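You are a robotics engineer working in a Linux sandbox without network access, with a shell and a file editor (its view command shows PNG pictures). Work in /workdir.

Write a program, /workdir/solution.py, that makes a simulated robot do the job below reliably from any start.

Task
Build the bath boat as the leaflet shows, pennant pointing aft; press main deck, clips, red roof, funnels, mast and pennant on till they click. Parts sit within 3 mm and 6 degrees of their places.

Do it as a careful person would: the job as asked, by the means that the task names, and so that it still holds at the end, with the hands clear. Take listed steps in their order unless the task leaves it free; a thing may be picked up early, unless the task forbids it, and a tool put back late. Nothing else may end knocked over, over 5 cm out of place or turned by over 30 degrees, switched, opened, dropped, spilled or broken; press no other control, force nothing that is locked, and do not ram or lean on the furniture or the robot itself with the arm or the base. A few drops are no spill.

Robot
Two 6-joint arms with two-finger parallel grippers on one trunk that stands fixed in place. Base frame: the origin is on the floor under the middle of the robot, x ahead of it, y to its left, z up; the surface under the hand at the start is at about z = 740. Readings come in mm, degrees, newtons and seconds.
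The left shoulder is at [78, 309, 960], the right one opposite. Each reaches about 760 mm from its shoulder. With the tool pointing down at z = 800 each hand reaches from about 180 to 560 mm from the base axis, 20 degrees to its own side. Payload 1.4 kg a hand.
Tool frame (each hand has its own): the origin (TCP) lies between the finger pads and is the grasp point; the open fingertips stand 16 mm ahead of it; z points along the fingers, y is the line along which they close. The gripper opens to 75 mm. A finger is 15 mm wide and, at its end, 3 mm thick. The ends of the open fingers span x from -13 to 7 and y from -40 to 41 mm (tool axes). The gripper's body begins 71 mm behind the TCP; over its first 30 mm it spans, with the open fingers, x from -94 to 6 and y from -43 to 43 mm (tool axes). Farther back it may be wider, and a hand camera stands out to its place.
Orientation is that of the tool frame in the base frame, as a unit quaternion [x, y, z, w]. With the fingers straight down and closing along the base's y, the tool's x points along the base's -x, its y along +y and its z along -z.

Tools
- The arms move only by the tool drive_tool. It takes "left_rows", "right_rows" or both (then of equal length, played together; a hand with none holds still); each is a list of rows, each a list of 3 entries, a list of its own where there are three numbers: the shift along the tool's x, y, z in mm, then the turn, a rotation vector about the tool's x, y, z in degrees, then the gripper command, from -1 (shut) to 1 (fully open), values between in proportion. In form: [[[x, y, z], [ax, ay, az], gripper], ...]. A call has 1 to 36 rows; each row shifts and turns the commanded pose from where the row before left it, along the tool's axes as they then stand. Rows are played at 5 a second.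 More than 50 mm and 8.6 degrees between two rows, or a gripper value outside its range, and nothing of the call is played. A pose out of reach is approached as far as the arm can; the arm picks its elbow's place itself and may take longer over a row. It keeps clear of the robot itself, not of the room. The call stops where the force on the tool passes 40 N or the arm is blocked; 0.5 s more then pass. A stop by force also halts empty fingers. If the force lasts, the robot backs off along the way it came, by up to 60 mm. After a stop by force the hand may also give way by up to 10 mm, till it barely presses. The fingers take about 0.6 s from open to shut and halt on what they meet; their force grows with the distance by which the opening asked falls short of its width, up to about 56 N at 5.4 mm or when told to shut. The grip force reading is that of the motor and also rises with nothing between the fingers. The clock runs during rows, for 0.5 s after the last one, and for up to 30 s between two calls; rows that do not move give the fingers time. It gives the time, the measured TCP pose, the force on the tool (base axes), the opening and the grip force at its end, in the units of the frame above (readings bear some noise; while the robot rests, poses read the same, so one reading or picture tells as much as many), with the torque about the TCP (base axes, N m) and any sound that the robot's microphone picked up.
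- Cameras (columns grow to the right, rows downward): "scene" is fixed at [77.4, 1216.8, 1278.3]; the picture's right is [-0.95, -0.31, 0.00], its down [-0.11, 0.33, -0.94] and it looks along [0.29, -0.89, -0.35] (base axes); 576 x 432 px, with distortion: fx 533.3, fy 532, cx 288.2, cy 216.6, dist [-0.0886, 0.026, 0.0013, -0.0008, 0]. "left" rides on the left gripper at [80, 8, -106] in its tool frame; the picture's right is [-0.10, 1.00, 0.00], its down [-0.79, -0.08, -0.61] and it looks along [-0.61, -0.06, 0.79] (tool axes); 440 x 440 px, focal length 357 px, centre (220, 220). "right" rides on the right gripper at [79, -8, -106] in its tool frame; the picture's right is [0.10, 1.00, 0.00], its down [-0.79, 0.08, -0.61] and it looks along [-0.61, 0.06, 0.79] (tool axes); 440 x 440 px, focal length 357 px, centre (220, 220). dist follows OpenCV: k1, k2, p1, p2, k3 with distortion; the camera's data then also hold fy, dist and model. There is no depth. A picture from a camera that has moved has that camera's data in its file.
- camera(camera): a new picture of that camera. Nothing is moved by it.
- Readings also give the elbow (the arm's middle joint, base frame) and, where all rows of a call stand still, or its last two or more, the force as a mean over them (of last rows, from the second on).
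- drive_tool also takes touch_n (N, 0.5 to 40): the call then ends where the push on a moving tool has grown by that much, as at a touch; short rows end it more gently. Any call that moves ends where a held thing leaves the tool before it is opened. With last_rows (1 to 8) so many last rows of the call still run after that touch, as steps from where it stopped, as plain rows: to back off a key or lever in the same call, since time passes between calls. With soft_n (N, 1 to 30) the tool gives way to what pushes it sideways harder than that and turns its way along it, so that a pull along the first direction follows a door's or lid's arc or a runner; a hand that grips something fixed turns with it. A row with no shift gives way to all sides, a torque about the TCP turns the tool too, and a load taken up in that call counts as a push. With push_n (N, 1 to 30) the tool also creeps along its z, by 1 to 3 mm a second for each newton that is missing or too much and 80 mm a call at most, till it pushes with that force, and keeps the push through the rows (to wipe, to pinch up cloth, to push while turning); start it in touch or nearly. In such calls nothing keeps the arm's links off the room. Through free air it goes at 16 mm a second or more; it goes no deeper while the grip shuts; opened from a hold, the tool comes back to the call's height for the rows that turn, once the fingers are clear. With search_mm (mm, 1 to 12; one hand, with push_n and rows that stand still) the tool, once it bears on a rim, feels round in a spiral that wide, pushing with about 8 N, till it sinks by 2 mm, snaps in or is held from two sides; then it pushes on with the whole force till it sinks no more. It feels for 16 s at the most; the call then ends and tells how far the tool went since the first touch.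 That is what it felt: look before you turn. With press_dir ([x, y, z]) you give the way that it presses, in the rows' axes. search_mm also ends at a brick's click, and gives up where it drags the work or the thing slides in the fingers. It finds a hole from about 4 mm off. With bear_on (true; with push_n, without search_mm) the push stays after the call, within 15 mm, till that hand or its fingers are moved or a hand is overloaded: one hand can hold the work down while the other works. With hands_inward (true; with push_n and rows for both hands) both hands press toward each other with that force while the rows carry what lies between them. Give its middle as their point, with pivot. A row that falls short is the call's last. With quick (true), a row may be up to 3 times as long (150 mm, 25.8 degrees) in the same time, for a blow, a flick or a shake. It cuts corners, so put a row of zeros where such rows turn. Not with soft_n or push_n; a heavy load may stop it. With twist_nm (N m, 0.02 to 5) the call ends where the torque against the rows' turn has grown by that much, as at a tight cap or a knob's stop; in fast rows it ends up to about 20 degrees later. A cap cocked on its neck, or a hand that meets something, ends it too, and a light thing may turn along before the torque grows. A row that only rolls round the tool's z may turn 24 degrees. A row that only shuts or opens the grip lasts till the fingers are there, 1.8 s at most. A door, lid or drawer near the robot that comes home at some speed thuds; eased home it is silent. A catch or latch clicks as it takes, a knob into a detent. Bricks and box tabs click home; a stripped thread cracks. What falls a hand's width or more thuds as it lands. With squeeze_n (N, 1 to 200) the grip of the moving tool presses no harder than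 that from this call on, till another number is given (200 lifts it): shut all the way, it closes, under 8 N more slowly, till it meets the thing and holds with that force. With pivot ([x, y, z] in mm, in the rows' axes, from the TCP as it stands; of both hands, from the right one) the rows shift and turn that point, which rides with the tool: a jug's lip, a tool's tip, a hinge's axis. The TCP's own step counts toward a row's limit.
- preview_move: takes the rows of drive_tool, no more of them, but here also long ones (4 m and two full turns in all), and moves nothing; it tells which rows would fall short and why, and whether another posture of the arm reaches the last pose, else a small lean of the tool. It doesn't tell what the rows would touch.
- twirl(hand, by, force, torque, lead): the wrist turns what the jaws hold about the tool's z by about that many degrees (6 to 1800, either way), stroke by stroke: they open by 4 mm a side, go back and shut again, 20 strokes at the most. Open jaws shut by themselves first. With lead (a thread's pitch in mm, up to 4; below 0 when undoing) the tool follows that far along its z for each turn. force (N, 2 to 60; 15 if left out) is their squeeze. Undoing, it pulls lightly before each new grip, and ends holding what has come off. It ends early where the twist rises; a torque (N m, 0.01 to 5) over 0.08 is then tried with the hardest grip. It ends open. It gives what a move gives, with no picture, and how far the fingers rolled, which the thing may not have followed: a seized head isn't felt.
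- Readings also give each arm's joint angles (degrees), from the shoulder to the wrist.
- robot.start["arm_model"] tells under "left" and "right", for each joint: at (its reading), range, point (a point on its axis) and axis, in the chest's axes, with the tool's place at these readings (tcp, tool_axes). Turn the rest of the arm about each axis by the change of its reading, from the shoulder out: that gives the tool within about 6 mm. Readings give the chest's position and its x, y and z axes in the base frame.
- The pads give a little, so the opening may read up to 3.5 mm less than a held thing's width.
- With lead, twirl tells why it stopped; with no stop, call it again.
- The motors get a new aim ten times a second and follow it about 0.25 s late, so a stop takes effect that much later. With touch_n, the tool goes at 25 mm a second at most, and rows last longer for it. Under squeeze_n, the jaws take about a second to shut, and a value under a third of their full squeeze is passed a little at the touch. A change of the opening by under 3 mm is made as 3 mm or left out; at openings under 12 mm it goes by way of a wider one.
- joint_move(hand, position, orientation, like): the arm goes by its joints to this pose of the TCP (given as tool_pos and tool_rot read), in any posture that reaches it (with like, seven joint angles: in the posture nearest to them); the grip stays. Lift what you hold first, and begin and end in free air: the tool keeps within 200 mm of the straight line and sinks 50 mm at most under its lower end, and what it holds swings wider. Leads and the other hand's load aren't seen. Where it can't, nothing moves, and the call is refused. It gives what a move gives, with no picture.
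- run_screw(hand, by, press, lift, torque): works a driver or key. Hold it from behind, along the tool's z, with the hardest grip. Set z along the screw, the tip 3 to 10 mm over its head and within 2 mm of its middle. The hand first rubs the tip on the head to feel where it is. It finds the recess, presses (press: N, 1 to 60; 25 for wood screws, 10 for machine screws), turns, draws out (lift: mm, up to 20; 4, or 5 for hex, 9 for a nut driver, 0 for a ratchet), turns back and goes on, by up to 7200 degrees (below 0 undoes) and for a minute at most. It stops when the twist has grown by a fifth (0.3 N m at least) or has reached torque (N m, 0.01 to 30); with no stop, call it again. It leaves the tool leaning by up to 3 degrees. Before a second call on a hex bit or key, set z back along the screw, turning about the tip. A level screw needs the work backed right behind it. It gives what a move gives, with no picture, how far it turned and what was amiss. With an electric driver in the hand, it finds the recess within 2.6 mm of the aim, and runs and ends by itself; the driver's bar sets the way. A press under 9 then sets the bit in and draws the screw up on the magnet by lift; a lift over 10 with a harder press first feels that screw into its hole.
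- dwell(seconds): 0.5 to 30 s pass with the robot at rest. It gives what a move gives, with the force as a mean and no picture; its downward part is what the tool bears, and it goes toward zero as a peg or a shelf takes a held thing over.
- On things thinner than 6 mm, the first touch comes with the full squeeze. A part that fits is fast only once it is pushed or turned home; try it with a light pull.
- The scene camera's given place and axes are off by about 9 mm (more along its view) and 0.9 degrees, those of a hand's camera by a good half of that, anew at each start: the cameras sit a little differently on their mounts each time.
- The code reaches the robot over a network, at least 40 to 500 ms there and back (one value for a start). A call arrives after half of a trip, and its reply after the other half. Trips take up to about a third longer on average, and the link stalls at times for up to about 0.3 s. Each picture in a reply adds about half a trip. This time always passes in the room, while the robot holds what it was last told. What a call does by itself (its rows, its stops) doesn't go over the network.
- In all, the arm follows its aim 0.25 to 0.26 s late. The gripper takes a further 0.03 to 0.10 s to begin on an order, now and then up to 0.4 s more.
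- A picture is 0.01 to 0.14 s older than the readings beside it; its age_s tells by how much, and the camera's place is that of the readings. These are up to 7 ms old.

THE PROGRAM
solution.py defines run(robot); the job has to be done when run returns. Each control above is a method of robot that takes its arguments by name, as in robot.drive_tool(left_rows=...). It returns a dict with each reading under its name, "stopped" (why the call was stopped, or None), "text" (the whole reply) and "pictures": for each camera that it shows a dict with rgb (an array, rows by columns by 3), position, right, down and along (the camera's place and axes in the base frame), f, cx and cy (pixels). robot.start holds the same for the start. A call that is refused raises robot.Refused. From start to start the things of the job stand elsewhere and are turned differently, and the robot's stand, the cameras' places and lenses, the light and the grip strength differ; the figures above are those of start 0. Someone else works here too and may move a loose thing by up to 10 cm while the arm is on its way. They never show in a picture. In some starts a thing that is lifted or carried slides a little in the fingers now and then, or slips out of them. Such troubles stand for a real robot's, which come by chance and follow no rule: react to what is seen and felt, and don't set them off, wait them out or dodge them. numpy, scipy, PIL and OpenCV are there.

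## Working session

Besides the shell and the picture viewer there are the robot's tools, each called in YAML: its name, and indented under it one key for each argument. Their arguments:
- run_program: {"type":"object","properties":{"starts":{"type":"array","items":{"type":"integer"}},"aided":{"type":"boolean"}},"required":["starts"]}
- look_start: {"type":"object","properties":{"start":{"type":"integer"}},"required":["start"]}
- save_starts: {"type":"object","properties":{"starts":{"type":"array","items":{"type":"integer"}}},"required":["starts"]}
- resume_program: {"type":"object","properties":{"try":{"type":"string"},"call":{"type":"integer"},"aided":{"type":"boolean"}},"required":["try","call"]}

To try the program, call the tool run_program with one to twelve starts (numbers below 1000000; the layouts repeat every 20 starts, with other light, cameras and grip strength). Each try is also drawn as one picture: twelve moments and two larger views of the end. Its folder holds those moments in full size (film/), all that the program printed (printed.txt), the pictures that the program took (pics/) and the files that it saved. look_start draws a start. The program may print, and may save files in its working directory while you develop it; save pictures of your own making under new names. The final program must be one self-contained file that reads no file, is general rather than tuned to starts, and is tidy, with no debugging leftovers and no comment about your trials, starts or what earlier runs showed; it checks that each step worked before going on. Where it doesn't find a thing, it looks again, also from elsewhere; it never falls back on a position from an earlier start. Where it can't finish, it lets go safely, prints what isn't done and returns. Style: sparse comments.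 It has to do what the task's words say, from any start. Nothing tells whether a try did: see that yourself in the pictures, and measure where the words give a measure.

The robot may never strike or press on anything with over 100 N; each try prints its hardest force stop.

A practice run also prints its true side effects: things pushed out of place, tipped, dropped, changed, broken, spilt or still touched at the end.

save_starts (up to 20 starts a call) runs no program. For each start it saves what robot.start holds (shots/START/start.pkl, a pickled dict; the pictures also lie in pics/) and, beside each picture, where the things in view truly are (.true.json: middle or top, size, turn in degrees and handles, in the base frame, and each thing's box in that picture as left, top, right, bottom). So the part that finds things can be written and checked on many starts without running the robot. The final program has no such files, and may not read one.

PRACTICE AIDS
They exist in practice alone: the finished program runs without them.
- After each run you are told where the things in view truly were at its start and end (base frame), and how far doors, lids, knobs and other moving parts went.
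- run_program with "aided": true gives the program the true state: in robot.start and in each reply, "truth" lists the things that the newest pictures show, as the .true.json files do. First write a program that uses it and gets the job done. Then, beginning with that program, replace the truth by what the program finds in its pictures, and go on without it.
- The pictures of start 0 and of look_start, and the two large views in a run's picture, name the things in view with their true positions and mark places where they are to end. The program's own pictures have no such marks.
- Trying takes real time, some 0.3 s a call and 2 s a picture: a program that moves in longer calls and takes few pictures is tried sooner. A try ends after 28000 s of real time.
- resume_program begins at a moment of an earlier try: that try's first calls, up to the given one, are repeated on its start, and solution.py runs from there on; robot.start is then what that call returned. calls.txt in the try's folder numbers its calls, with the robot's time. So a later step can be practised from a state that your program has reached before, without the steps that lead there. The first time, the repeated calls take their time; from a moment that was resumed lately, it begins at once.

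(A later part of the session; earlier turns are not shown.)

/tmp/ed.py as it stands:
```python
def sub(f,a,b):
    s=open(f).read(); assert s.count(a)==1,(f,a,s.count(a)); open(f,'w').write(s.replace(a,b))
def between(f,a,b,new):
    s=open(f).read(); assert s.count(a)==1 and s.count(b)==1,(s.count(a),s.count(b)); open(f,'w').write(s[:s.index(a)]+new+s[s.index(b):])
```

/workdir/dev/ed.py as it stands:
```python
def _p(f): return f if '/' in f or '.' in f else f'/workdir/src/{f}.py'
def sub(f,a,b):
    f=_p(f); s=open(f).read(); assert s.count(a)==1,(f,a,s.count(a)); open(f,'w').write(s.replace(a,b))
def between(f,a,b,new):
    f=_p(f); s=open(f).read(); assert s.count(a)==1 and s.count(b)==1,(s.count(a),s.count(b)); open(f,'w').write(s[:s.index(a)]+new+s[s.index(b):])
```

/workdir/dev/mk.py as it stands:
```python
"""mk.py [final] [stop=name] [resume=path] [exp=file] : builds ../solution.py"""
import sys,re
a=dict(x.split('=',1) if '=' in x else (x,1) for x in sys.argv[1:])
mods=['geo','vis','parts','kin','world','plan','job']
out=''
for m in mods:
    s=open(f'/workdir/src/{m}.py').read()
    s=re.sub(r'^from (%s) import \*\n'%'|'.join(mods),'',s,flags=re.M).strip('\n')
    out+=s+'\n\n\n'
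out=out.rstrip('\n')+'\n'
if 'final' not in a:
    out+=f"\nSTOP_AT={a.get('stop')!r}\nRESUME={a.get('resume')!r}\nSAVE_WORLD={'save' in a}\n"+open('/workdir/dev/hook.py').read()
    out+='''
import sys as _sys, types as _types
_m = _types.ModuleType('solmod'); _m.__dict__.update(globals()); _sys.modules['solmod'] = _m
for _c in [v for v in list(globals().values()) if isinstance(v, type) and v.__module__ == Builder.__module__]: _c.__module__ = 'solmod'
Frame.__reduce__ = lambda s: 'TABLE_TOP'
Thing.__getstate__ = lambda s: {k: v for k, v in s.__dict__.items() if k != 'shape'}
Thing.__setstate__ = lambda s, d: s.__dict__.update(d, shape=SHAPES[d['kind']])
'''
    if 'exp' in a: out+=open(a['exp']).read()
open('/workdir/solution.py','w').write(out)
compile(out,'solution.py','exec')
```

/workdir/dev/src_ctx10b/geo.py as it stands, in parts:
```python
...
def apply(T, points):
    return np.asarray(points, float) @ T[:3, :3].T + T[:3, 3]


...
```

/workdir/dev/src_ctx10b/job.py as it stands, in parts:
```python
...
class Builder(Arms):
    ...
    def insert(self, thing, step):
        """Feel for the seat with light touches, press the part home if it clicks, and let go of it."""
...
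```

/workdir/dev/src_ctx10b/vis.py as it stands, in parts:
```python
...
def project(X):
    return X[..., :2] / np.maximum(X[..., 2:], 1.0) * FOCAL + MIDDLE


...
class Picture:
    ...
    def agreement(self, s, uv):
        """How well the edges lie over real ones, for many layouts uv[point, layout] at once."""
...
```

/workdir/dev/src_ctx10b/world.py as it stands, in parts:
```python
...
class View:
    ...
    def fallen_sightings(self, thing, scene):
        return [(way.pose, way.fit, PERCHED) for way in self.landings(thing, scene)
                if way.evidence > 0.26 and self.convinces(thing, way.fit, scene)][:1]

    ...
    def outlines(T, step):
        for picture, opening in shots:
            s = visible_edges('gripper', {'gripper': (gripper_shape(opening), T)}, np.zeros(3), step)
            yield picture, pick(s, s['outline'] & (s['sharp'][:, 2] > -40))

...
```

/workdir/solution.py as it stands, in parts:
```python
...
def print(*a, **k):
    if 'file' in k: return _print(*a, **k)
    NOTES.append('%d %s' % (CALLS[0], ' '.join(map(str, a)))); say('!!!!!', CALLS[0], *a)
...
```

```bash
cd /workdir; sed -n 420,590p src/world.py
```

```text
                    mask = silhouette(shape, C @ T, shape.colours[0], 2)
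                    x, y, w, h = cv2.boundingRect(mask)
                    inside = np.pad(mask[y:y + h, x:x + w], 3)
                    around = cv2.dilate(inside, np.ones((7, 7), np.uint8)) - inside
                    m = int(min(0.5 * across + 2, 100))
                    window = np.s_[y + 107 - m:y + 113 + h + m, x + 107 - m:x + 113 + w + m]
                    hit, shown, spill = (cv2.matchTemplate(a[window], b.astype(np.float32), cv2.TM_CCORR)
                                         for a, b in ((like, inside), (free, inside), (like, around)))
                    score = hit / (np.maximum(shown, 0.5 * inside.sum()) + spill + 0.3 * np.maximum(area - hit, 1))
                    dy, dx = np.unravel_index(score.argmax(), score.shape)
                    moved = self.on_plane(middle + 2 * np.array([dx - m, dy - m]), centre[2])
                    found.append((score.max(), patch, pose(p=moved - spot) @ T))
        best = []
        for score, patch, T in sorted(found, key=lambda f: -f[0]):
            rivals = [other for origin, other in best if origin == patch]
            if score > 0.4 and len(rivals) < 4 and all(np.abs(untwist(inv(T) @ other)).max() > 25 for other in rivals):
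                best.append((patch, T))
        return [T for _, T in best[:20]]

    def tracings(self, thing, rests, free):
        """Poses at which a flat part's upper edges lie over edges seen; its colour may be that of the table."""
        shape, C, half = thing.shape, self.from_base(), int(0.6 * thing.shape.radius)
        eye, middle = inv(C)[:3, 3], self.on_plane((MIDDLE, 280), TRAY)
        cells = middle + 2 * np.stack(np.meshgrid(*[np.arange(-100 - half, 101 + half)] * 2, 0), -1)[:, :, 0]
        field = self.picture.grain(project(apply(C, cells)), free)
        upper = shape.crease & (np.maximum(shape.n1[:, 2], shape.n2[:, 2]) > 0.9)
        found = []
        for (rest, _), yaw in product(rests, range(0, 360, 5)):
            centre = apply(rest, shape.centre)
            T = at(*self.on_plane((MIDDLE, 280), centre[2]), yaw) @ at(*-centre) @ rest
            sight = apply(T, shape.V) - eye
            flat = (eye + sight * (TRAY - eye[2]) / sight[:, 2:] - middle)[:, :2] / 2 + half
            score = cv2.matchTemplate(field, strokes(flat[shape.a[upper]], flat[shape.b[upper]], 2 * half + 1), cv2.TM_CCORR)
            y, x = np.unravel_index(score.argmax(), score.shape)
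            shift = (cells[y + half, x + half] - middle) * (centre[2] - eye[2]) / (TRAY - eye[2])
            found.append((score.max(), pose(p=shift) @ T))
        return [T for _, T in sorted(found, key=lambda f: -f[0])[:4]]

    def sightings(self, thing, scene, free):
        """Guesses at a standing thing that the picture bears out, each with its fit and its doubt."""
        for guess in self.guesses(thing, ways_to_lie(thing)[0], free):
            fit = self.fit([thing], self.from_base() @ guess, spread(guess, (5, 5, 3, 1.5, 1.5, 7)), scene)
            if self.convinces(thing, fit, scene):
                yield guess, fit, LOOSE

    def convinces(self, thing, fit, scene):
        return (fit.score > FIRST_FIT and fit.points >= 40 and not self.grazes(fit)
                and self.share(thing, fit.T, scene) > thing.least_share)

    def weigh(self, thing, guess, S, scene):
        """The fit from a guess, and how much speaks for it."""
        fit = self.fit([thing], self.from_base() @ guess, S, scene)
        shows = fit.points >= 30 and self.share(thing, fit.T, scene) > 0.3
        return fit, fit.merit * self.likeness(thing, fit.T, scene) if shows else 0.0

    def landings(self, thing, scene):
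        """How a fallen part may lie, on any side or askew on something; the likeliest way first."""
        C, shape, found = self.from_base(), thing.shape, []
        free = 1 - np.max([silhouette(*item, None if key == 'gripper' else shape.colours[0], 2)
                           for key, item in scene.items()], 0)
        find = self.tracings if thing.kind == 'deck' else self.guesses
        for rests, perched in product(ways_to_lie(thing), (False, True)):
            for guess in find(thing, askew(shape, rests) if perched else rests, free):
                sight = pose(C[:3, :3].T if perched else None, apply(guess, shape.centre))
                S = spread(guess, (3, 3, 20, 12, 12, 12) if perched else (5, 5, 3, 4, 4, 7), sight)
                fit, evidence = self.weigh(thing, guess, S, scene)
                T = inv(C) @ fit.T
                odds = (0.85 if perched else 1) * (0.92 if tilt_of(T) > 45 else 1)
                if evidence and self.world.bears(thing, T):
                    found.append(Landing(odds * evidence, odds, T, fit))
        return sorted(found, key=lambda landing: -landing.evidence)

    def fallen_sightings(self, thing, scene):
        return [(way.pose, way.fit, PERCHED) for way in self.landings(thing, scene)
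                if way.evidence > 0.26 and self.convinces(thing, way.fit, scene)][:1]

    def search(self):
        """Look for lost and doubtful things anywhere in the picture; where two claim one spot, the better fit wins."""
        world = self.world
        things = [t for t in world.things if t.trust < SURE_FIT and t.parent in (None, TABLE_TOP)
                  and not (t is world.hull and (t.trust or world.boat()[1:]))]
        scene = self.scene(things)
        free = 1 - np.max([silhouette(*item, shrink=2) for item in scene.values()], 0)
        claims = [(kind, *sighting) for kind, thing in {t.kind: t for t in sorted(things, key=lambda t: t.fallen)}.items()
                  for sighting in (self.fallen_sightings(thing, scene) if thing.fallen else self.sightings(thing, scene, free))]
        for kind, guess, fit, doubt in sorted(claims, key=lambda claim: -claim[2].score):
            T = inv(self.from_base()) @ fit.T
            clash = [thing for thing in world.known() if thing.trust and thing.meets(SHAPES[kind], T)
                     and (doubt is LOOSE or thing.kind == kind)]
            thing = min((t for t in things if t.kind == kind),
                        key=lambda t: (t not in clash, t.trust, norm((t.pose - T)[:3, 3]) if t.parent else 150))
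            weaker = all(t in things and t.trust < fit.score - 0.08 for t in clash + [thing])
            cradle = doubt is LOOSE and (norm(world.stands - apply(T, thing.shape.centre)) < 10).any()
            if weaker and not cradle and reachable(T[:3, 3], thing.shape) and self.adopt(thing, guess, fit, doubt):
                for other in set(clash) - {thing}:
                    other.parent, other.trust = None, 0.0
                    self.seen.pop(other, None)


def verdict(views, thing, spot):
    """The pose of a fallen part near a spot that suits all views best, and how well it does."""
    scenes, best = [view.scene([thing]) for view in views], (0.0, None)
    for k, view in enumerate(views):
        near = [way for way in view.landings(thing, scenes[k])
                if norm(apply(way.pose, thing.shape.centre) - spot) < 30 + thing.shape.radius][:5]
        if thing in view:
            near.append(Landing(0, 0.8, inv(view.from_base()) @ view.seen[thing].T, view.seen[thing]))
        for way in near:
            # The view before settles how far off the part is.
            sight = pose(view.from_base()[:3, :3].T, apply(way.pose, thing.shape.centre))
            fit = views[k - 1].weigh(thing, way.pose, spread(way.pose, (2, 2, 15, 4, 4, 4), sight), scenes[k - 1])[0]
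            for T in way.pose, inv(views[k - 1].from_base()) @ fit.T:
                S = spread(T, (2.5, 2.5, 2.5, 2, 2, 3))
                odds = way.odds * (1.25 if T[:3, 2] @ thing.laid_up > 0.7 else 1)
                evidence = odds * np.mean([v.weigh(thing, T, S, scene)[1] for v, scene in zip(views, scenes)])
                best = max(best, (evidence, T), key=lambda option: option[0])
    return best


def reachable(spot, shape):
    return spot[0] > 150 and abs(spot[1]) < 620 and np.hypot(spot[0] - 60, abs(spot[1]) - 300) < 630 + shape.radius / 2


def ways_to_lie(thing):
    """For each side that may be down, the foot first: poses, each with the turns about the vertical to try it at."""
    kind, shape, period = thing.kind, thing.shape, SYMMETRY.get(thing.kind, 1)
    turns = -90 + wrap(np.arange(0, period, 10), period)
    floor = (TABLE + TRAY) / 2
    T = at(z=floor - shape.V[:, 2].min() if thing.fallen else STAND_HEIGHT.get(kind, TRAY))
    ways = [[(T @ pose(rot('y', roll)), turns) for roll in ((-20, 0, 20) if kind == 'wheel' else (0,))]]
    if thing.fallen and kind in TURNING_GRIPS:
        sides = [rot('z', a)[:, 0] for a in range(0, period, 90)] + [UP] * (kind in SYMMETRY)
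        sides = [shape.falls_on(side) for side in sides]
        for down in np.unique(np.round(np.array(sides) * [1, kind in SYMMETRY, 1], 2), axis=0):
            R = Rotation.align_vectors([-UP], [down])[0].as_matrix()
            ways += [[(shape.laid(R, floor * UP), np.arange(0, 360, 10))]] * bool(down[2] > -0.9)
    return ways


def askew(shape, rests):
    leans = [np.eye(3)] + [rot(axis, sign * min(22, 1400 / shape.radius)) for axis, sign in product('xy', (1, -1))]
    return [(shape.laid(lean @ rests[0][0][:3, :3], height * UP), np.arange(0, 360, 15))
            for lean, height in product(leans, TRAY + np.array([5, 35, 65]))]


def find_mount(mount, shots):
    """The camera's place on the hand, from the outline of the fingers at several openings, and how well it fits."""
    def outlines(T, step):
        for picture, opening in shots:
            s = visible_edges('gripper', {'gripper': (gripper_shape(opening), T)}, np.zeros(3), step)
            yield picture, pick(s, s['outline'] & (s['sharp'][:, 2] > -40))

    given, shifts = inv(mount), np.array(list(product(range(-16, 17), range(-16, 17), range(-32, 33, 4))))
    agreement = sum(picture.agreement(s, project(apply(given, s['P'])[:, None] + shifts)) for picture, s in outlines(given, 12))
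    T = pose(p=shifts[agreement.argmax()]) @ given
    stiffness = adjoint(given).T @ np.diag(np.array([6, 6, 10, 0.6, 0.6, 0.6]) ** -2.0) @ adjoint(given)
    for reach in (12, 8, 6, 4, 3, 2, 2):
        H, g, scores = stiffness, stiffness @ untwist(inv(T) @ given), []
        for picture, s in outlines(T, 3):
            offset, strength = picture.match(s, project(apply(T, s['P'])), reach)
            terms = edge_terms(s, T, offset, edge_weight(offset, strength, reach))
            H, g = H + terms[0], g + terms[1]
            scores.append(np.mean(strength * np.exp(-0.5 * (offset / 1.1) ** 2)))
        T = T @ twist(np.linalg.solve(H, g))
    return inv(T), min(scores)
```

```bash
cd /workdir; cat src/geo.py src/vis.py
```

```text
from collections import namedtuple
from contextlib import suppress
from copy import copy
from functools import cached_property
from itertools import product

import cv2
import numpy as np
from scipy.spatial import ConvexHull, cKDTree
from scipy.spatial.transform import Rotation


def rot(axis, degrees):
    return Rotation.from_euler(axis, degrees, degrees=True).as_matrix()


def pose(R=None, p=(0, 0, 0)):
    T = np.eye(4)
    T[:3, 3] = p
    if R is not None:
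        T[:3, :3] = R
    return T


def at(x=0.0, y=0.0, z=0.0, yaw=0.0):
    return pose(rot('z', yaw), (x, y, z))


def inv(T):
    return pose(T[:3, :3].T, -T[:3, :3].T @ T[:3, 3])


def apply(T, points):
    return np.asarray(points, float) @ T[:3, :3].T + T[:3, 3]


def twist(v):
    """Pose from a shift (mm) and a rotation vector (degrees)."""
    return pose(Rotation.from_rotvec(v[3:], degrees=True).as_matrix(), v[:3])


def untwist(T):
    return np.r_[T[:3, 3], Rotation.from_matrix(T[:3, :3]).as_rotvec(degrees=True)]


def yaw_of(T):
    return np.degrees(np.arctan2(T[1, 0] - T[0, 1], T[0, 0] + T[1, 1]))


def tilt_of(T):
    return np.degrees(np.arccos(np.clip(T[2, 2], -1, 1)))


def wrap(angle, period=360.0):
    return (angle + period / 2) % period - period / 2


def norm(v):
    return np.linalg.norm(v, axis=-1)


def unit(v):
    return v / np.maximum(norm(v), 1e-9)[..., None]


def loft(rings, colours, closed=False, bevel=0.0, place=None):
    """Solid through anticlockwise rings, listed from below; closed joins the last ring to the first."""
    n, m = len(rings[0]), len(rings)
    colours = [colours] * m if isinstance(colours, str) else colours
    faces = [([k * n + i, k * n + (i + 1) % n, (k + 1) % m * n + (i + 1) % n, (k + 1) % m * n + i], colours[k])
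             for k in range(m if closed else m - 1) for i in range(n)]
    if not closed:
        faces += [(list(range(n))[::-1], colours[0]), (list(range((m - 1) * n, m * n)), colours[-1])]
    points = np.vstack(rings)
    return points if place is None else apply(place, points), faces, bevel


def level(outline, z):
    return np.c_[outline, np.full(len(outline), z)]


def rectangle(length, width, x=0.0, y=0.0):
    return np.array([[-1, -1], [1, -1], [1, 1], [-1, 1]]) * [length / 2, width / 2] + [x, y]


def box(length, width, z0, z1, colour, x=0.0, y=0.0, **more):
    return loft([level(rectangle(length, width, x, y), z) for z in (z0, z1)], colour, **more)


def hood(length, width, height, wall, depth, colour, **more):
    """A box with a recess in its underside."""
    inner, outer = rectangle(length - 2 * wall, width - 2 * wall), rectangle(length, width)
    return loft([level(inner, depth), level(inner, 0), level(outer, 0), level(outer, height)], colour, **more)


def lathe(profile, colours, x=0.0, y=0.0, sides=24, **more):
    a = np.arange(sides) * 2 * np.pi / sides
    circle = np.c_[np.cos(a), np.sin(a)] / np.cos(np.pi / sides) ** 0.67
    return loft([level(circle * r + [x, y], z) for r, z in profile], colours, **more)


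def adjoint(T):
    R = T[:3, :3]
    return np.block([[R, np.radians(np.cross(T[:3, 3], R.T).T)], [np.zeros((3, 3)), R]])
from geo import *

# Hue and its tolerance in degrees, then the ranges of saturation and of value.
PALETTE = {
    'red': (5, 6, 0.68, 1.0, 0.1, 1.0),
    'orange': (27, 6, 0.76, 1.0, 0.25, 1.0),
    'brown': (26, 7, 0.62, 0.78, 0.12, 0.58),
    'skin': (29, 7, 0.5, 0.76, 0.25, 1.0),
    'tan': (47, 14, 0.3, 0.68, 0.42, 1.0),
    'yellow': (47, 8, 0.7, 1.0, 0.2, 1.0),
    'green': (131, 14, 0.47, 0.8, 0.12, 1.0),
    'blue': (213, 11, 0.6, 1.0, 0.12, 1.0),
    'glass': (198, 22, 0.3, 0.9, 0.1, 0.7),
    'pink': (338, 12, 0.48, 0.78, 0.2, 1.0),
    'white': (0, 180, 0.0, 0.25, 0.48, 1.0),
    'steel': (0, 180, 0.0, 0.22, 0.3, 1.0),
    'black': (0, 180, 0.0, 0.4, 0.0, 0.3),
    'finger': (0, 180, 0.0, 1.0, 0.0, 0.34),
    'tray': (130, 16, 0.24, 0.4, 0.25, 1.0),
}
COLOURS = list(PALETTE)
FOCAL, MIDDLE, SIDE = 356.8, 219.5, 440
GAMMA, DARK = 1.5, 0.12


class Shape:
    """Triangles and edges of a union of solids."""

    def __init__(self, *solids):
        points, tris, edges = [], [], []
        for V, faces, bevel in solids:
            base, sides = sum(map(len, points)), {}
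            points.append(V)
            for face, colour in faces:
                normal = unit(np.cross(V[face], np.roll(V[face], -1, 0)).sum(0))
                tris += [(base + np.array([face[0], a, b]), normal, COLOURS.index(colour))
                         for a, b in zip(face[1:], face[2:])]
                for a, b in zip(face, face[1:] + face[:1]):
                    sides[a, b] = normal, colour
            edges += [(base + a, base + b, *sides[a, b], *sides[b, a], bevel) for a, b in sides if a < b]
        self.V = np.vstack(points)
        self.tris, self.normals, self.colours = map(np.array, zip(*tris))
        self.a, self.b, self.n1, c1, self.n2, c2, self.bevel = map(np.array, zip(*edges))
        self.crease = ((self.n1 * self.n2).sum(1) < 0.82) | (c1 != c2)
        self.centre = (self.V.min(0) + self.V.max(0)) / 2
        self.radius = norm(self.V - self.centre).max()

    @cached_property
    def skin(self):
        """Points spread over the surface, about 3 mm apart."""
        points = []
        for a, b, c in self.V[self.tris]:
            n = int(max(norm(b - a), norm(c - a)) / 2) + 2
            u, v = np.meshgrid(np.linspace(0, 1, n), np.linspace(0, 1, n))
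            points.append(a + np.c_[u[u + v < 1.001], v[u + v < 1.001]] @ [b - a, c - a])
        points = np.vstack([self.V] + points)
        return points[np.unique(np.round(points / 2.5), axis=0, return_index=True)[1]]

    @cached_property
    def facets(self):
        """Normals of the convex hull, each divided by its facet's distance from the centre of mass."""
        planes = ConvexHull(self.V).equations
        return planes[:, :3] / -(planes @ np.r_[self.skin.mean(0), 1])[:, None]

    def falls_on(self, down):
        """The side on which the shape comes to rest when it is let go with a direction downward."""
        for _ in range(4):
            down = self.facets[(self.facets @ down).argmax()]
        return unit(down)

    def laid(self, R, spot):
        """The pose, turned by R, with the middle over a spot and the lowest point at its height."""
        return pose(R, spot - np.r_[R[:2] @ self.centre, (self.V @ R[2]).min()])


def project(X):
    return X[..., :2] / np.maximum(X[..., 2:], 1.0) * FOCAL + MIDDLE


def rays(uv):
    return np.concatenate([(uv - MIDDLE) / FOCAL, np.ones_like(uv[..., :1])], -1)


def in_frame(uv, border=4):
    return ((uv >= border) & (uv <= SIDE - 1 - border)).all(-1)


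def cast(uv, scene):
    """Depth, normal, colour and owner of the nearest surface at each pixel; scene maps names to (shape, pose)."""
    D = rays(uv)
    depth, normal = np.full(len(D), 1e5), np.zeros((len(D), 3))
    colour, owner = np.full(len(D), -1), np.full(len(D), '', object)
    for name, (shape, T) in scene.items():
        V = apply(T, shape.V)
        q = project(V)
        near = np.flatnonzero((uv >= q.min(0)).all(1) & (uv <= q.max(0)).all(1) & (depth > V[:, 2].min()))
        if not len(near):
            continue
        N = shape.normals @ T[:3, :3].T
        d = (N * V[shape.tris[:, 0]]).sum(1)
        front = np.flatnonzero(d < 0)
        P = V[shape.tris[front]]
        W, ray = np.cross(P, np.roll(P, -1, 1)).astype(np.float32), D[near].astype(np.float32)
        i, j = np.nonzero((ray @ W[:, 0].T <= 0) & (ray @ W[:, 1].T <= 0) & (ray @ W[:, 2].T <= 0))
        i, j = near[i], front[j]
        z = d[j] / np.minimum((D[i] * N[j]).sum(1), -1e-9)
        order = np.argsort(-z)
        order = order[z[order] < depth[i[order]]]
        i, j = i[order], j[order]
        depth[i], normal[i], colour[i], owner[i] = z[order], N[j], shape.colours[j], name
    return depth, normal, colour, owner


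def edge_points(shape, T, step):
    """Points on the outline and the creases: in the part's frame, with their normals in the picture."""
    eye = inv(T)[:3, 3]
    A, B = shape.V[shape.a], shape.V[shape.b]
    ray = unit(eye - (A + B) / 2)
    f1, f2 = (shape.n1 * ray).sum(1), (shape.n2 * ray).sum(1)
    rim = (f1 > 0) != (f2 > 0)
    a, b = apply(T, A), apply(T, B)
    use = (rim | (shape.crease & (np.minimum(f1, f2) > 0.1))) & (np.minimum(a[:, 2], b[:, 2]) > 15)
    length = np.minimum(norm(project(a) - project(b)), 900) * use
    count = np.diff(np.r_[0, np.round(np.cumsum(length) / step)]).astype(int)
    e = np.repeat(np.arange(len(A)), count)
    t = (np.arange(len(e)) - np.repeat(np.cumsum(count) - count, count) + 0.5) / count[e]
    P = A[e] + t[:, None] * (B - A)[e]
    mid = unit(shape.n1 + shape.n2)[e]
    side = unit(np.cross((B - A)[e], eye - P))
    side *= np.sign((side * mid).sum(1) + 1e-9)[:, None]
    half = np.maximum((mid * shape.n1[e]).sum(1), 0.5)[:, None]
    rounded = P + shape.bevel[e, None] * (np.where(rim[e, None], side, mid) - mid / half)
    return {'P': rounded, 'sharp': P, 'n': unit((side @ T[:3, :3].T)[:, :2]), 'e': e, 't': t}


def pick(table, rows):
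    return {key: value[rows] for key, value in table.items()}


def visible_edges(name, scene, up, step=3.0, gap=1.8):
    """The edge points of one thing that show, with what is expected on their two sides."""
    shape, T = scene[name]
    s = edge_points(shape, T, step)
    s = pick(s, in_frame(project(apply(T, s['P']))))
    X = apply(T, s['sharp'])
    uv = project(X)
    hits = cast(np.vstack([uv, uv - gap * s['n'], uv + gap * s['n']]), scene)
    depth, normal, colour, owner = (h.reshape(3, len(X), *h.shape[1:]) for h in hits)
    ahead = X[:, 2] - depth
    facing = np.abs((normal[0] * unit(X)).sum(1))
    shows = ahead[0] * np.maximum(facing, 0.25) < 0.7
    shows &= ~((owner[1:] != name) & (ahead[1:] > 4)).any(0) & (owner[1:] == name).any(0)
    flat = (colour[1] == colour[2]) & ((normal[1] * normal[2]).sum(1) > 0.9)
    shows &= ~(flat & (depth[2] - depth[1] < 3))
    s.update(inner=colour[1], outer=colour[2], rise=(normal[2] - normal[1]) @ up - flat,
             outline=(owner[1] == name) & (owner[2] != name))
    return pick(s, shows)


def hsv(image):
    """Hue, value, and a saturation that is freed of the camera's tone curve."""
    top, low = image.max(2), image.min(2)
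    return cv2.cvtColor(image, cv2.COLOR_RGB2HSV)[..., 0], 1 - (low + 0.02) * (1.2 - top) / (1.2 - low) / (top + 0.02), top


def warmth_of(rgb):
    """Log ratios of red to blue on the pale green trays: their median tells the colour cast."""
    image = cv2.GaussianBlur(rgb.astype(np.float32) / 255, (0, 0), 1.5)[::4, ::4].copy()
    h, s, v = hsv(image)
    tray = image[(abs(h - 125) < 45) & (abs(s - 0.32) < 0.13) & (abs(v - 0.6) < 0.28)]
    return np.log(tray[:, 0] / tray[:, 2]) + 0.04


def brightness(colours):
    """What a step in colour is measured against; highlights count less, as the camera flattens them."""
    return (norm(colours) + DARK) * np.clip(2.4 - 2 * np.abs(colours.mean(-1)) ** (1 / GAMMA), 0.45, 1)


class Picture:
    def __init__(self, rgb, warmth=0.0):
        image = rgb.astype(np.float32) / 255
        self.image = image ** GAMMA
        image = cv2.GaussianBlur(image, (0, 0), 0.7)
        gains = np.exp(np.float32([-0.5, 0, 0.5]) * np.float32(warmth) * (1 - image.min(2, keepdims=True) ** 10))
        balanced = np.minimum(image * gains, 1)
        h, s, v = hsv(np.where(image > 0.97, balanced.max(2, keepdims=True), balanced))

        def within(x, low, high, soft):
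            return np.exp(-0.5 * (np.maximum(np.maximum(low - x, x - high), 0) / soft) ** 2)

        tint = np.array([within(wrap(h - hue), -span, span, 4) * within(s, s0, s1, 0.045)
                         for hue, span, s0, s1, _, _ in PALETTE.values()])
        glare = within(v, 0.55, 1, 0.06) * np.array([within(wrap(h - hue), -span - 6, span, 4) * (s < s1) * (s0 > 0.45)
                                                     for hue, span, s0, s1, _, _ in PALETTE.values()])
        tint[[COLOURS.index('white'), COLOURS.index('steel')]] *= 1 - 0.8 * tint[-1] * (v > 0.25)
        self.like = tint * [within(v, v0, v1, 0.06) for *_, v0, v1 in PALETTE.values()]
        shaded = tint * [within(v, v0 / 2, v1, 0.06) for *_, v0, v1 in PALETTE.values()]
        self.maybe = np.maximum(np.max([self.like, 0.8 * shaded, 0.45 * glare], 0), 0.7 * within(v, 0, 0.14, 0.05))
        for shiny, least in ('steel', 0.6), ('black', 0.6 * within(s, 0, 0.2, 0.045)):
            self.maybe[COLOURS.index(shiny)] = np.maximum(self.maybe[COLOURS.index(shiny)], least)
        soft = cv2.GaussianBlur(self.image, (0, 0), 1.3)
        gx, gy = (cv2.Sobel(soft, cv2.CV_32F, *d) / 4 / brightness(soft)[..., None] for d in ((1, 0), (0, 1)))
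        self.tensor = np.stack([(gx * gx).sum(2), 2 * (gx * gy).sum(2), (gy * gy).sum(2)], -1)

    def grain(self, uv, free):
        """The directions of the edges, as doubled angles, in a view that is redrawn from these pixels."""
        uv = uv.astype(np.float32)
        view = cv2.remap(cv2.GaussianBlur(self.image, (0, 0), 1), uv, None, cv2.INTER_LINEAR)
        shows = cv2.erode(cv2.remap(free, uv / 2, None, cv2.INTER_NEAREST), np.ones((5, 5), np.uint8))
        gx, gy = (cv2.Sobel(view, cv2.CV_32F, *d) / 4 / brightness(view)[..., None] for d in ((1, 0), (0, 1)))
        weight = shows / ((gx * gx + gy * gy).sum(2) + 0.05 ** 2)
        return cv2.GaussianBlur(np.dstack([(gy * gy - gx * gx).sum(2), -2 * (gx * gy).sum(2)]) * weight[..., None], (0, 0), 1.2)

    def sides(self, s, inside, outside):
        """How well the colours at these places suit the two sides of each edge."""
        def suits(uv, own, other):
            x, y = np.moveaxis(np.clip(np.round(uv), 0, SIDE - 1).astype(int), -1, 0)
            return np.where(own < 0, 1 - 0.7 * self.like[other, y, x], self.maybe[own, y, x])

        inner, outer = s['inner'][:, None], s['outer'][:, None]
        return (0.2 + 0.8 * suits(inside, inner, outer)) * (0.2 + 0.8 * suits(outside, outer, inner))

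    def match(self, s, uv, reach):
        """Offset to the most fitting edge along each normal, and how good that edge is."""
        k = np.arange(-reach - 2, reach + 2.01, 0.5)
        line = uv[:, None] + k[:, None] * s['n'][:, None]
        across = (s['n'][:, ::-1] * [1, -1])[:, None]
        profile = sum(cv2.remap(self.image, (line + o * across).astype(np.float32), None, cv2.INTER_CUBIC,
                                borderMode=cv2.BORDER_REPLICATE) for o in (-1, 0, 1)) / 3
        change = profile[:, 5:-3] - profile[:, 3:-5]
        slope = norm(change)
        contrast = slope / brightness(profile[:, 4:-4])
        shaded = (s['inner'] == s['outer']) & (np.abs(s['rise']) > 0.5)
        wrong_way = shaded[:, None] & (change.sum(2) * s['rise'][:, None] < 0)
        good = np.minimum(contrast / 0.1, np.sqrt(contrast / 0.1)) * self.sides(s, line[:, :-8], line[:, 8:])
        good *= np.where(wrong_way, 0.3, 1.0)
        k = k[4:-4]
        peak = (slope[:, 1:-1] >= slope[:, :-2]) & (slope[:, 1:-1] > slope[:, 2:])
        score = peak * (good * np.exp(-0.5 * (k / (0.7 * reach)) ** 2))[:, 1:-1]
        i, j = np.arange(len(uv)), score.argmax(1) + 1
        left, top, right = slope[i, j - 1], slope[i, j], slope[i, j + 1]
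        fine = np.clip(0.5 * (left - right) / np.minimum(left - 2 * top + right, -1e-6), -1, 1)
        return k[j] + 0.5 * fine, np.minimum(good[i, j], 1.0) * peak[i, j - 1]

    def agreement(self, s, uv):
        """How well the edges lie over real ones, for many layouts uv[point, layout] at once."""
        x, y = np.moveaxis(np.clip(np.round(uv), 0, SIDE - 1).astype(int), -1, 0)
        nx, ny = s['n'].T
        edge = np.einsum('ijk,ik->ij', self.tensor[y, x], np.c_[nx * nx, nx * ny, ny * ny].astype(np.float32))
        step = 2.5 * s['n'][:, None]
        return (np.minimum(np.sqrt(np.abs(edge)) / 0.12, 1) * self.sides(s, uv - step, uv + step)).mean(0)


def strokes(starts, ends, size):
    """Lines drawn as a grain."""
    drawing = np.zeros((size, size, 2), np.float32)
    for a, b, (x, y) in zip(np.round(starts).astype(int), np.round(ends).astype(int), unit(ends - starts)):
        cv2.line(drawing, a, b, (x * x - y * y, 2 * x * y))
    return drawing


def edge_terms(s, T, offset, weight, is_round=False):
    """Normal equations for a small move of a thing in its own frame, allowing for a common bias of its edges."""
    X = apply(T, s['P'])
    G = np.c_[s['n'], -(s['n'] * X[:, :2]).sum(1) / X[:, 2]] * FOCAL / X[:, 2:] @ T[:3, :3]
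    J = np.c_[G, np.radians(np.cross(s['P'], G)) * [1, 1, not is_round], s['n'], s['outline']]
    H, g = J.T @ (J * weight[:, None]), J.T @ (weight * offset)
    K = H[:6, 6:] @ np.linalg.inv(H[6:, 6:] + np.diag([40, 40, 12]))
    H, g = H[:6, :6] - K @ H[6:, :6], g[:6] - K @ g[6:]
    limit = np.linalg.inv(np.eye(6) + H * np.repeat([0.1, 0.07], 3) ** 2)
    return limit @ H, limit @ g


def edge_weight(offset, strength, reach):
    scale = 0.35 * reach
    return 0.3 * (strength / (1 + (offset / scale) ** 2) / scale) ** 2


def silhouette(shape, T, colour=None, shrink=1):
    V = apply(T, shape.V)[shape.tris]
    front = ((shape.normals @ T[:3, :3].T * V[:, 0]).sum(1) < 0) & (V[..., 2].min(1) > 10)
    if colour is not None:
        front &= shape.colours == colour
    mask = np.zeros((SIDE // shrink, SIDE // shrink), np.uint8)
    for corners in np.round(((project(V[front]) + 0.5) / shrink - 0.5) * 8).astype(np.int32):
        cv2.fillConvexPoly(mask, corners, 1, shift=3)
    return mask
```

```bash
cd /workdir; export OMP_NUM_THREADS=1 OPENBLAS_NUM_THREADS=1; cat > dev/tidy.py <<'E'
"""tidy.py : long lines and names that are defined but never used in the final build"""
import ast,re,collections
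s=open('/workdir/solution.py').read(); t=ast.parse(s)
for i,l in enumerate(s.split('\n'),1):
    if len(l)>125: print(i,len(l),l.strip()[:80])
loads=collections.Counter([n.id for n in ast.walk(t) if isinstance(n,ast.Name) and isinstance(n.ctx,ast.Load)]+[n.attr for n in ast.walk(t) if isinstance(n,ast.Attribute) and isinstance(n.ctx,ast.Load)])
defs={n.name for n in ast.walk(t) if isinstance(n,(ast.FunctionDef,ast.ClassDef))}|{n.id for n in ast.walk(t) if isinstance(n,ast.Name) and isinstance(n.ctx,ast.Store)}|{n.attr for n in ast.walk(t) if isinstance(n,ast.Attribute) and isinstance(n.ctx,ast.Store)}|{a.asname or a.name for n in ast.walk(t) if isinstance(n,(ast.Import,ast.ImportFrom)) for a in n.names}
print('unused',[d for d in defs if not loads[d]])
for f in ast.walk(t):
    if isinstance(f,ast.FunctionDef):
        used={n.id for n in ast.walk(f) if isinstance(n,ast.Name) and isinstance(n.ctx,ast.Load)}
        un=[a.arg for a in f.args.args if a.arg not in used and a.arg!='self']+[n.id for n in ast.walk(f) if isinstance(n,ast.Name) and isinstance(n.ctx,ast.Store) and n.id not in used and n.id!='_']
        if un: print(f.name,un)
print('keys',[k for k in set(re.findall(r"'(\w+)': ",s)) if len(re.findall(r"'%s'"%k,s))<2], len(s.split('\n')),'lines')
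E
python3 dev/mk.py final; python3 dev/tidy.py; grep -n "s\['e'\]\|s\['t'\]\|'e'\|'t'" src/*.py
```

```text
316 128 return cv2.GaussianBlur(np.dstack([(gy * gy - gx * gx).sum(2), -2 * (gx * gy).su
1135 128 for sighting in (self.fallen_sightings(thing, scene) if thing.fallen else self.s
1204 128 agreement = sum(picture.agreement(s, project(apply(given, s['P'])[:, None] + shi
unused ['__contains__', 'run', '_']
keys ['_rows', 't', 'e'] 2014 lines
src/vis.py:133:    return {'P': rounded, 'sharp': P, 'n': unit((side @ T[:3, :3].T)[:, :2]), 'e': e, 't': t}
```

```bash
cd /workdir; export OMP_NUM_THREADS=1 OPENBLAS_NUM_THREADS=1; python3 - <<'E'
import sys; sys.path.insert(0,'/workdir/dev')
from ed import *
sub('vis',"[:, :2]), 'e': e, 't': t}","[:, :2])}")
sub('vis',"""        return cv2.GaussianBlur(np.dstack([(gy * gy - gx * gx).sum(2), -2 * (gx * gy).sum(2)]) * weight[..., None], (0, 0), 1.2)
""","""        doubled = np.dstack([(gy * gy - gx * gx).sum(2), -2 * (gx * gy).sum(2)])
        return cv2.GaussianBlur(doubled * weight[..., None], (0, 0), 1.2)
""")
sub('world',"""        claims = [(kind, *sighting) for kind, thing in {t.kind: t for t in sorted(things, key=lambda t: t.fallen)}.items()
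                  for sighting in (self.fallen_sightings(thing, scene) if thing.fallen else self.sightings(thing, scene, free))]
""","""        claims = []
        for kind, thing in {t.kind: t for t in sorted(things, key=lambda t: t.fallen)}.items():
            sightings = self.fallen_sightings(thing, scene) if thing.fallen else self.sightings(thing, scene, free)
            claims += [(kind, *sighting) for sighting in sightings]
""")
sub('world',"""    agreement = sum(picture.agreement(s, project(apply(given, s['P'])[:, None] + shifts)) for picture, s in outlines(given, 12))
""","""    agreement = sum(picture.agreement(s, project(apply(given, s['P'])[:, None] + shifts))
                    for picture, s in outlines(given, 12))
""")
E
grep -n "\['e'\]\|\['t'\]" dev/*.py | grep -v refine; cp -r src dev/src_ctx11a; python3 dev/mk.py
```

```text
dev/r1.py:8:    print('%-7s'%r['tag'],c,r['T'][:3,3]-T0[:3,3],'err',r['T'][:3,3]-T0[:3,3]-c,np.delete(np.array(r['q'])-q0,2),np.array(r['F']).round().astype(int),'%.1f'%r['t'],r['stopped'] or '')
```

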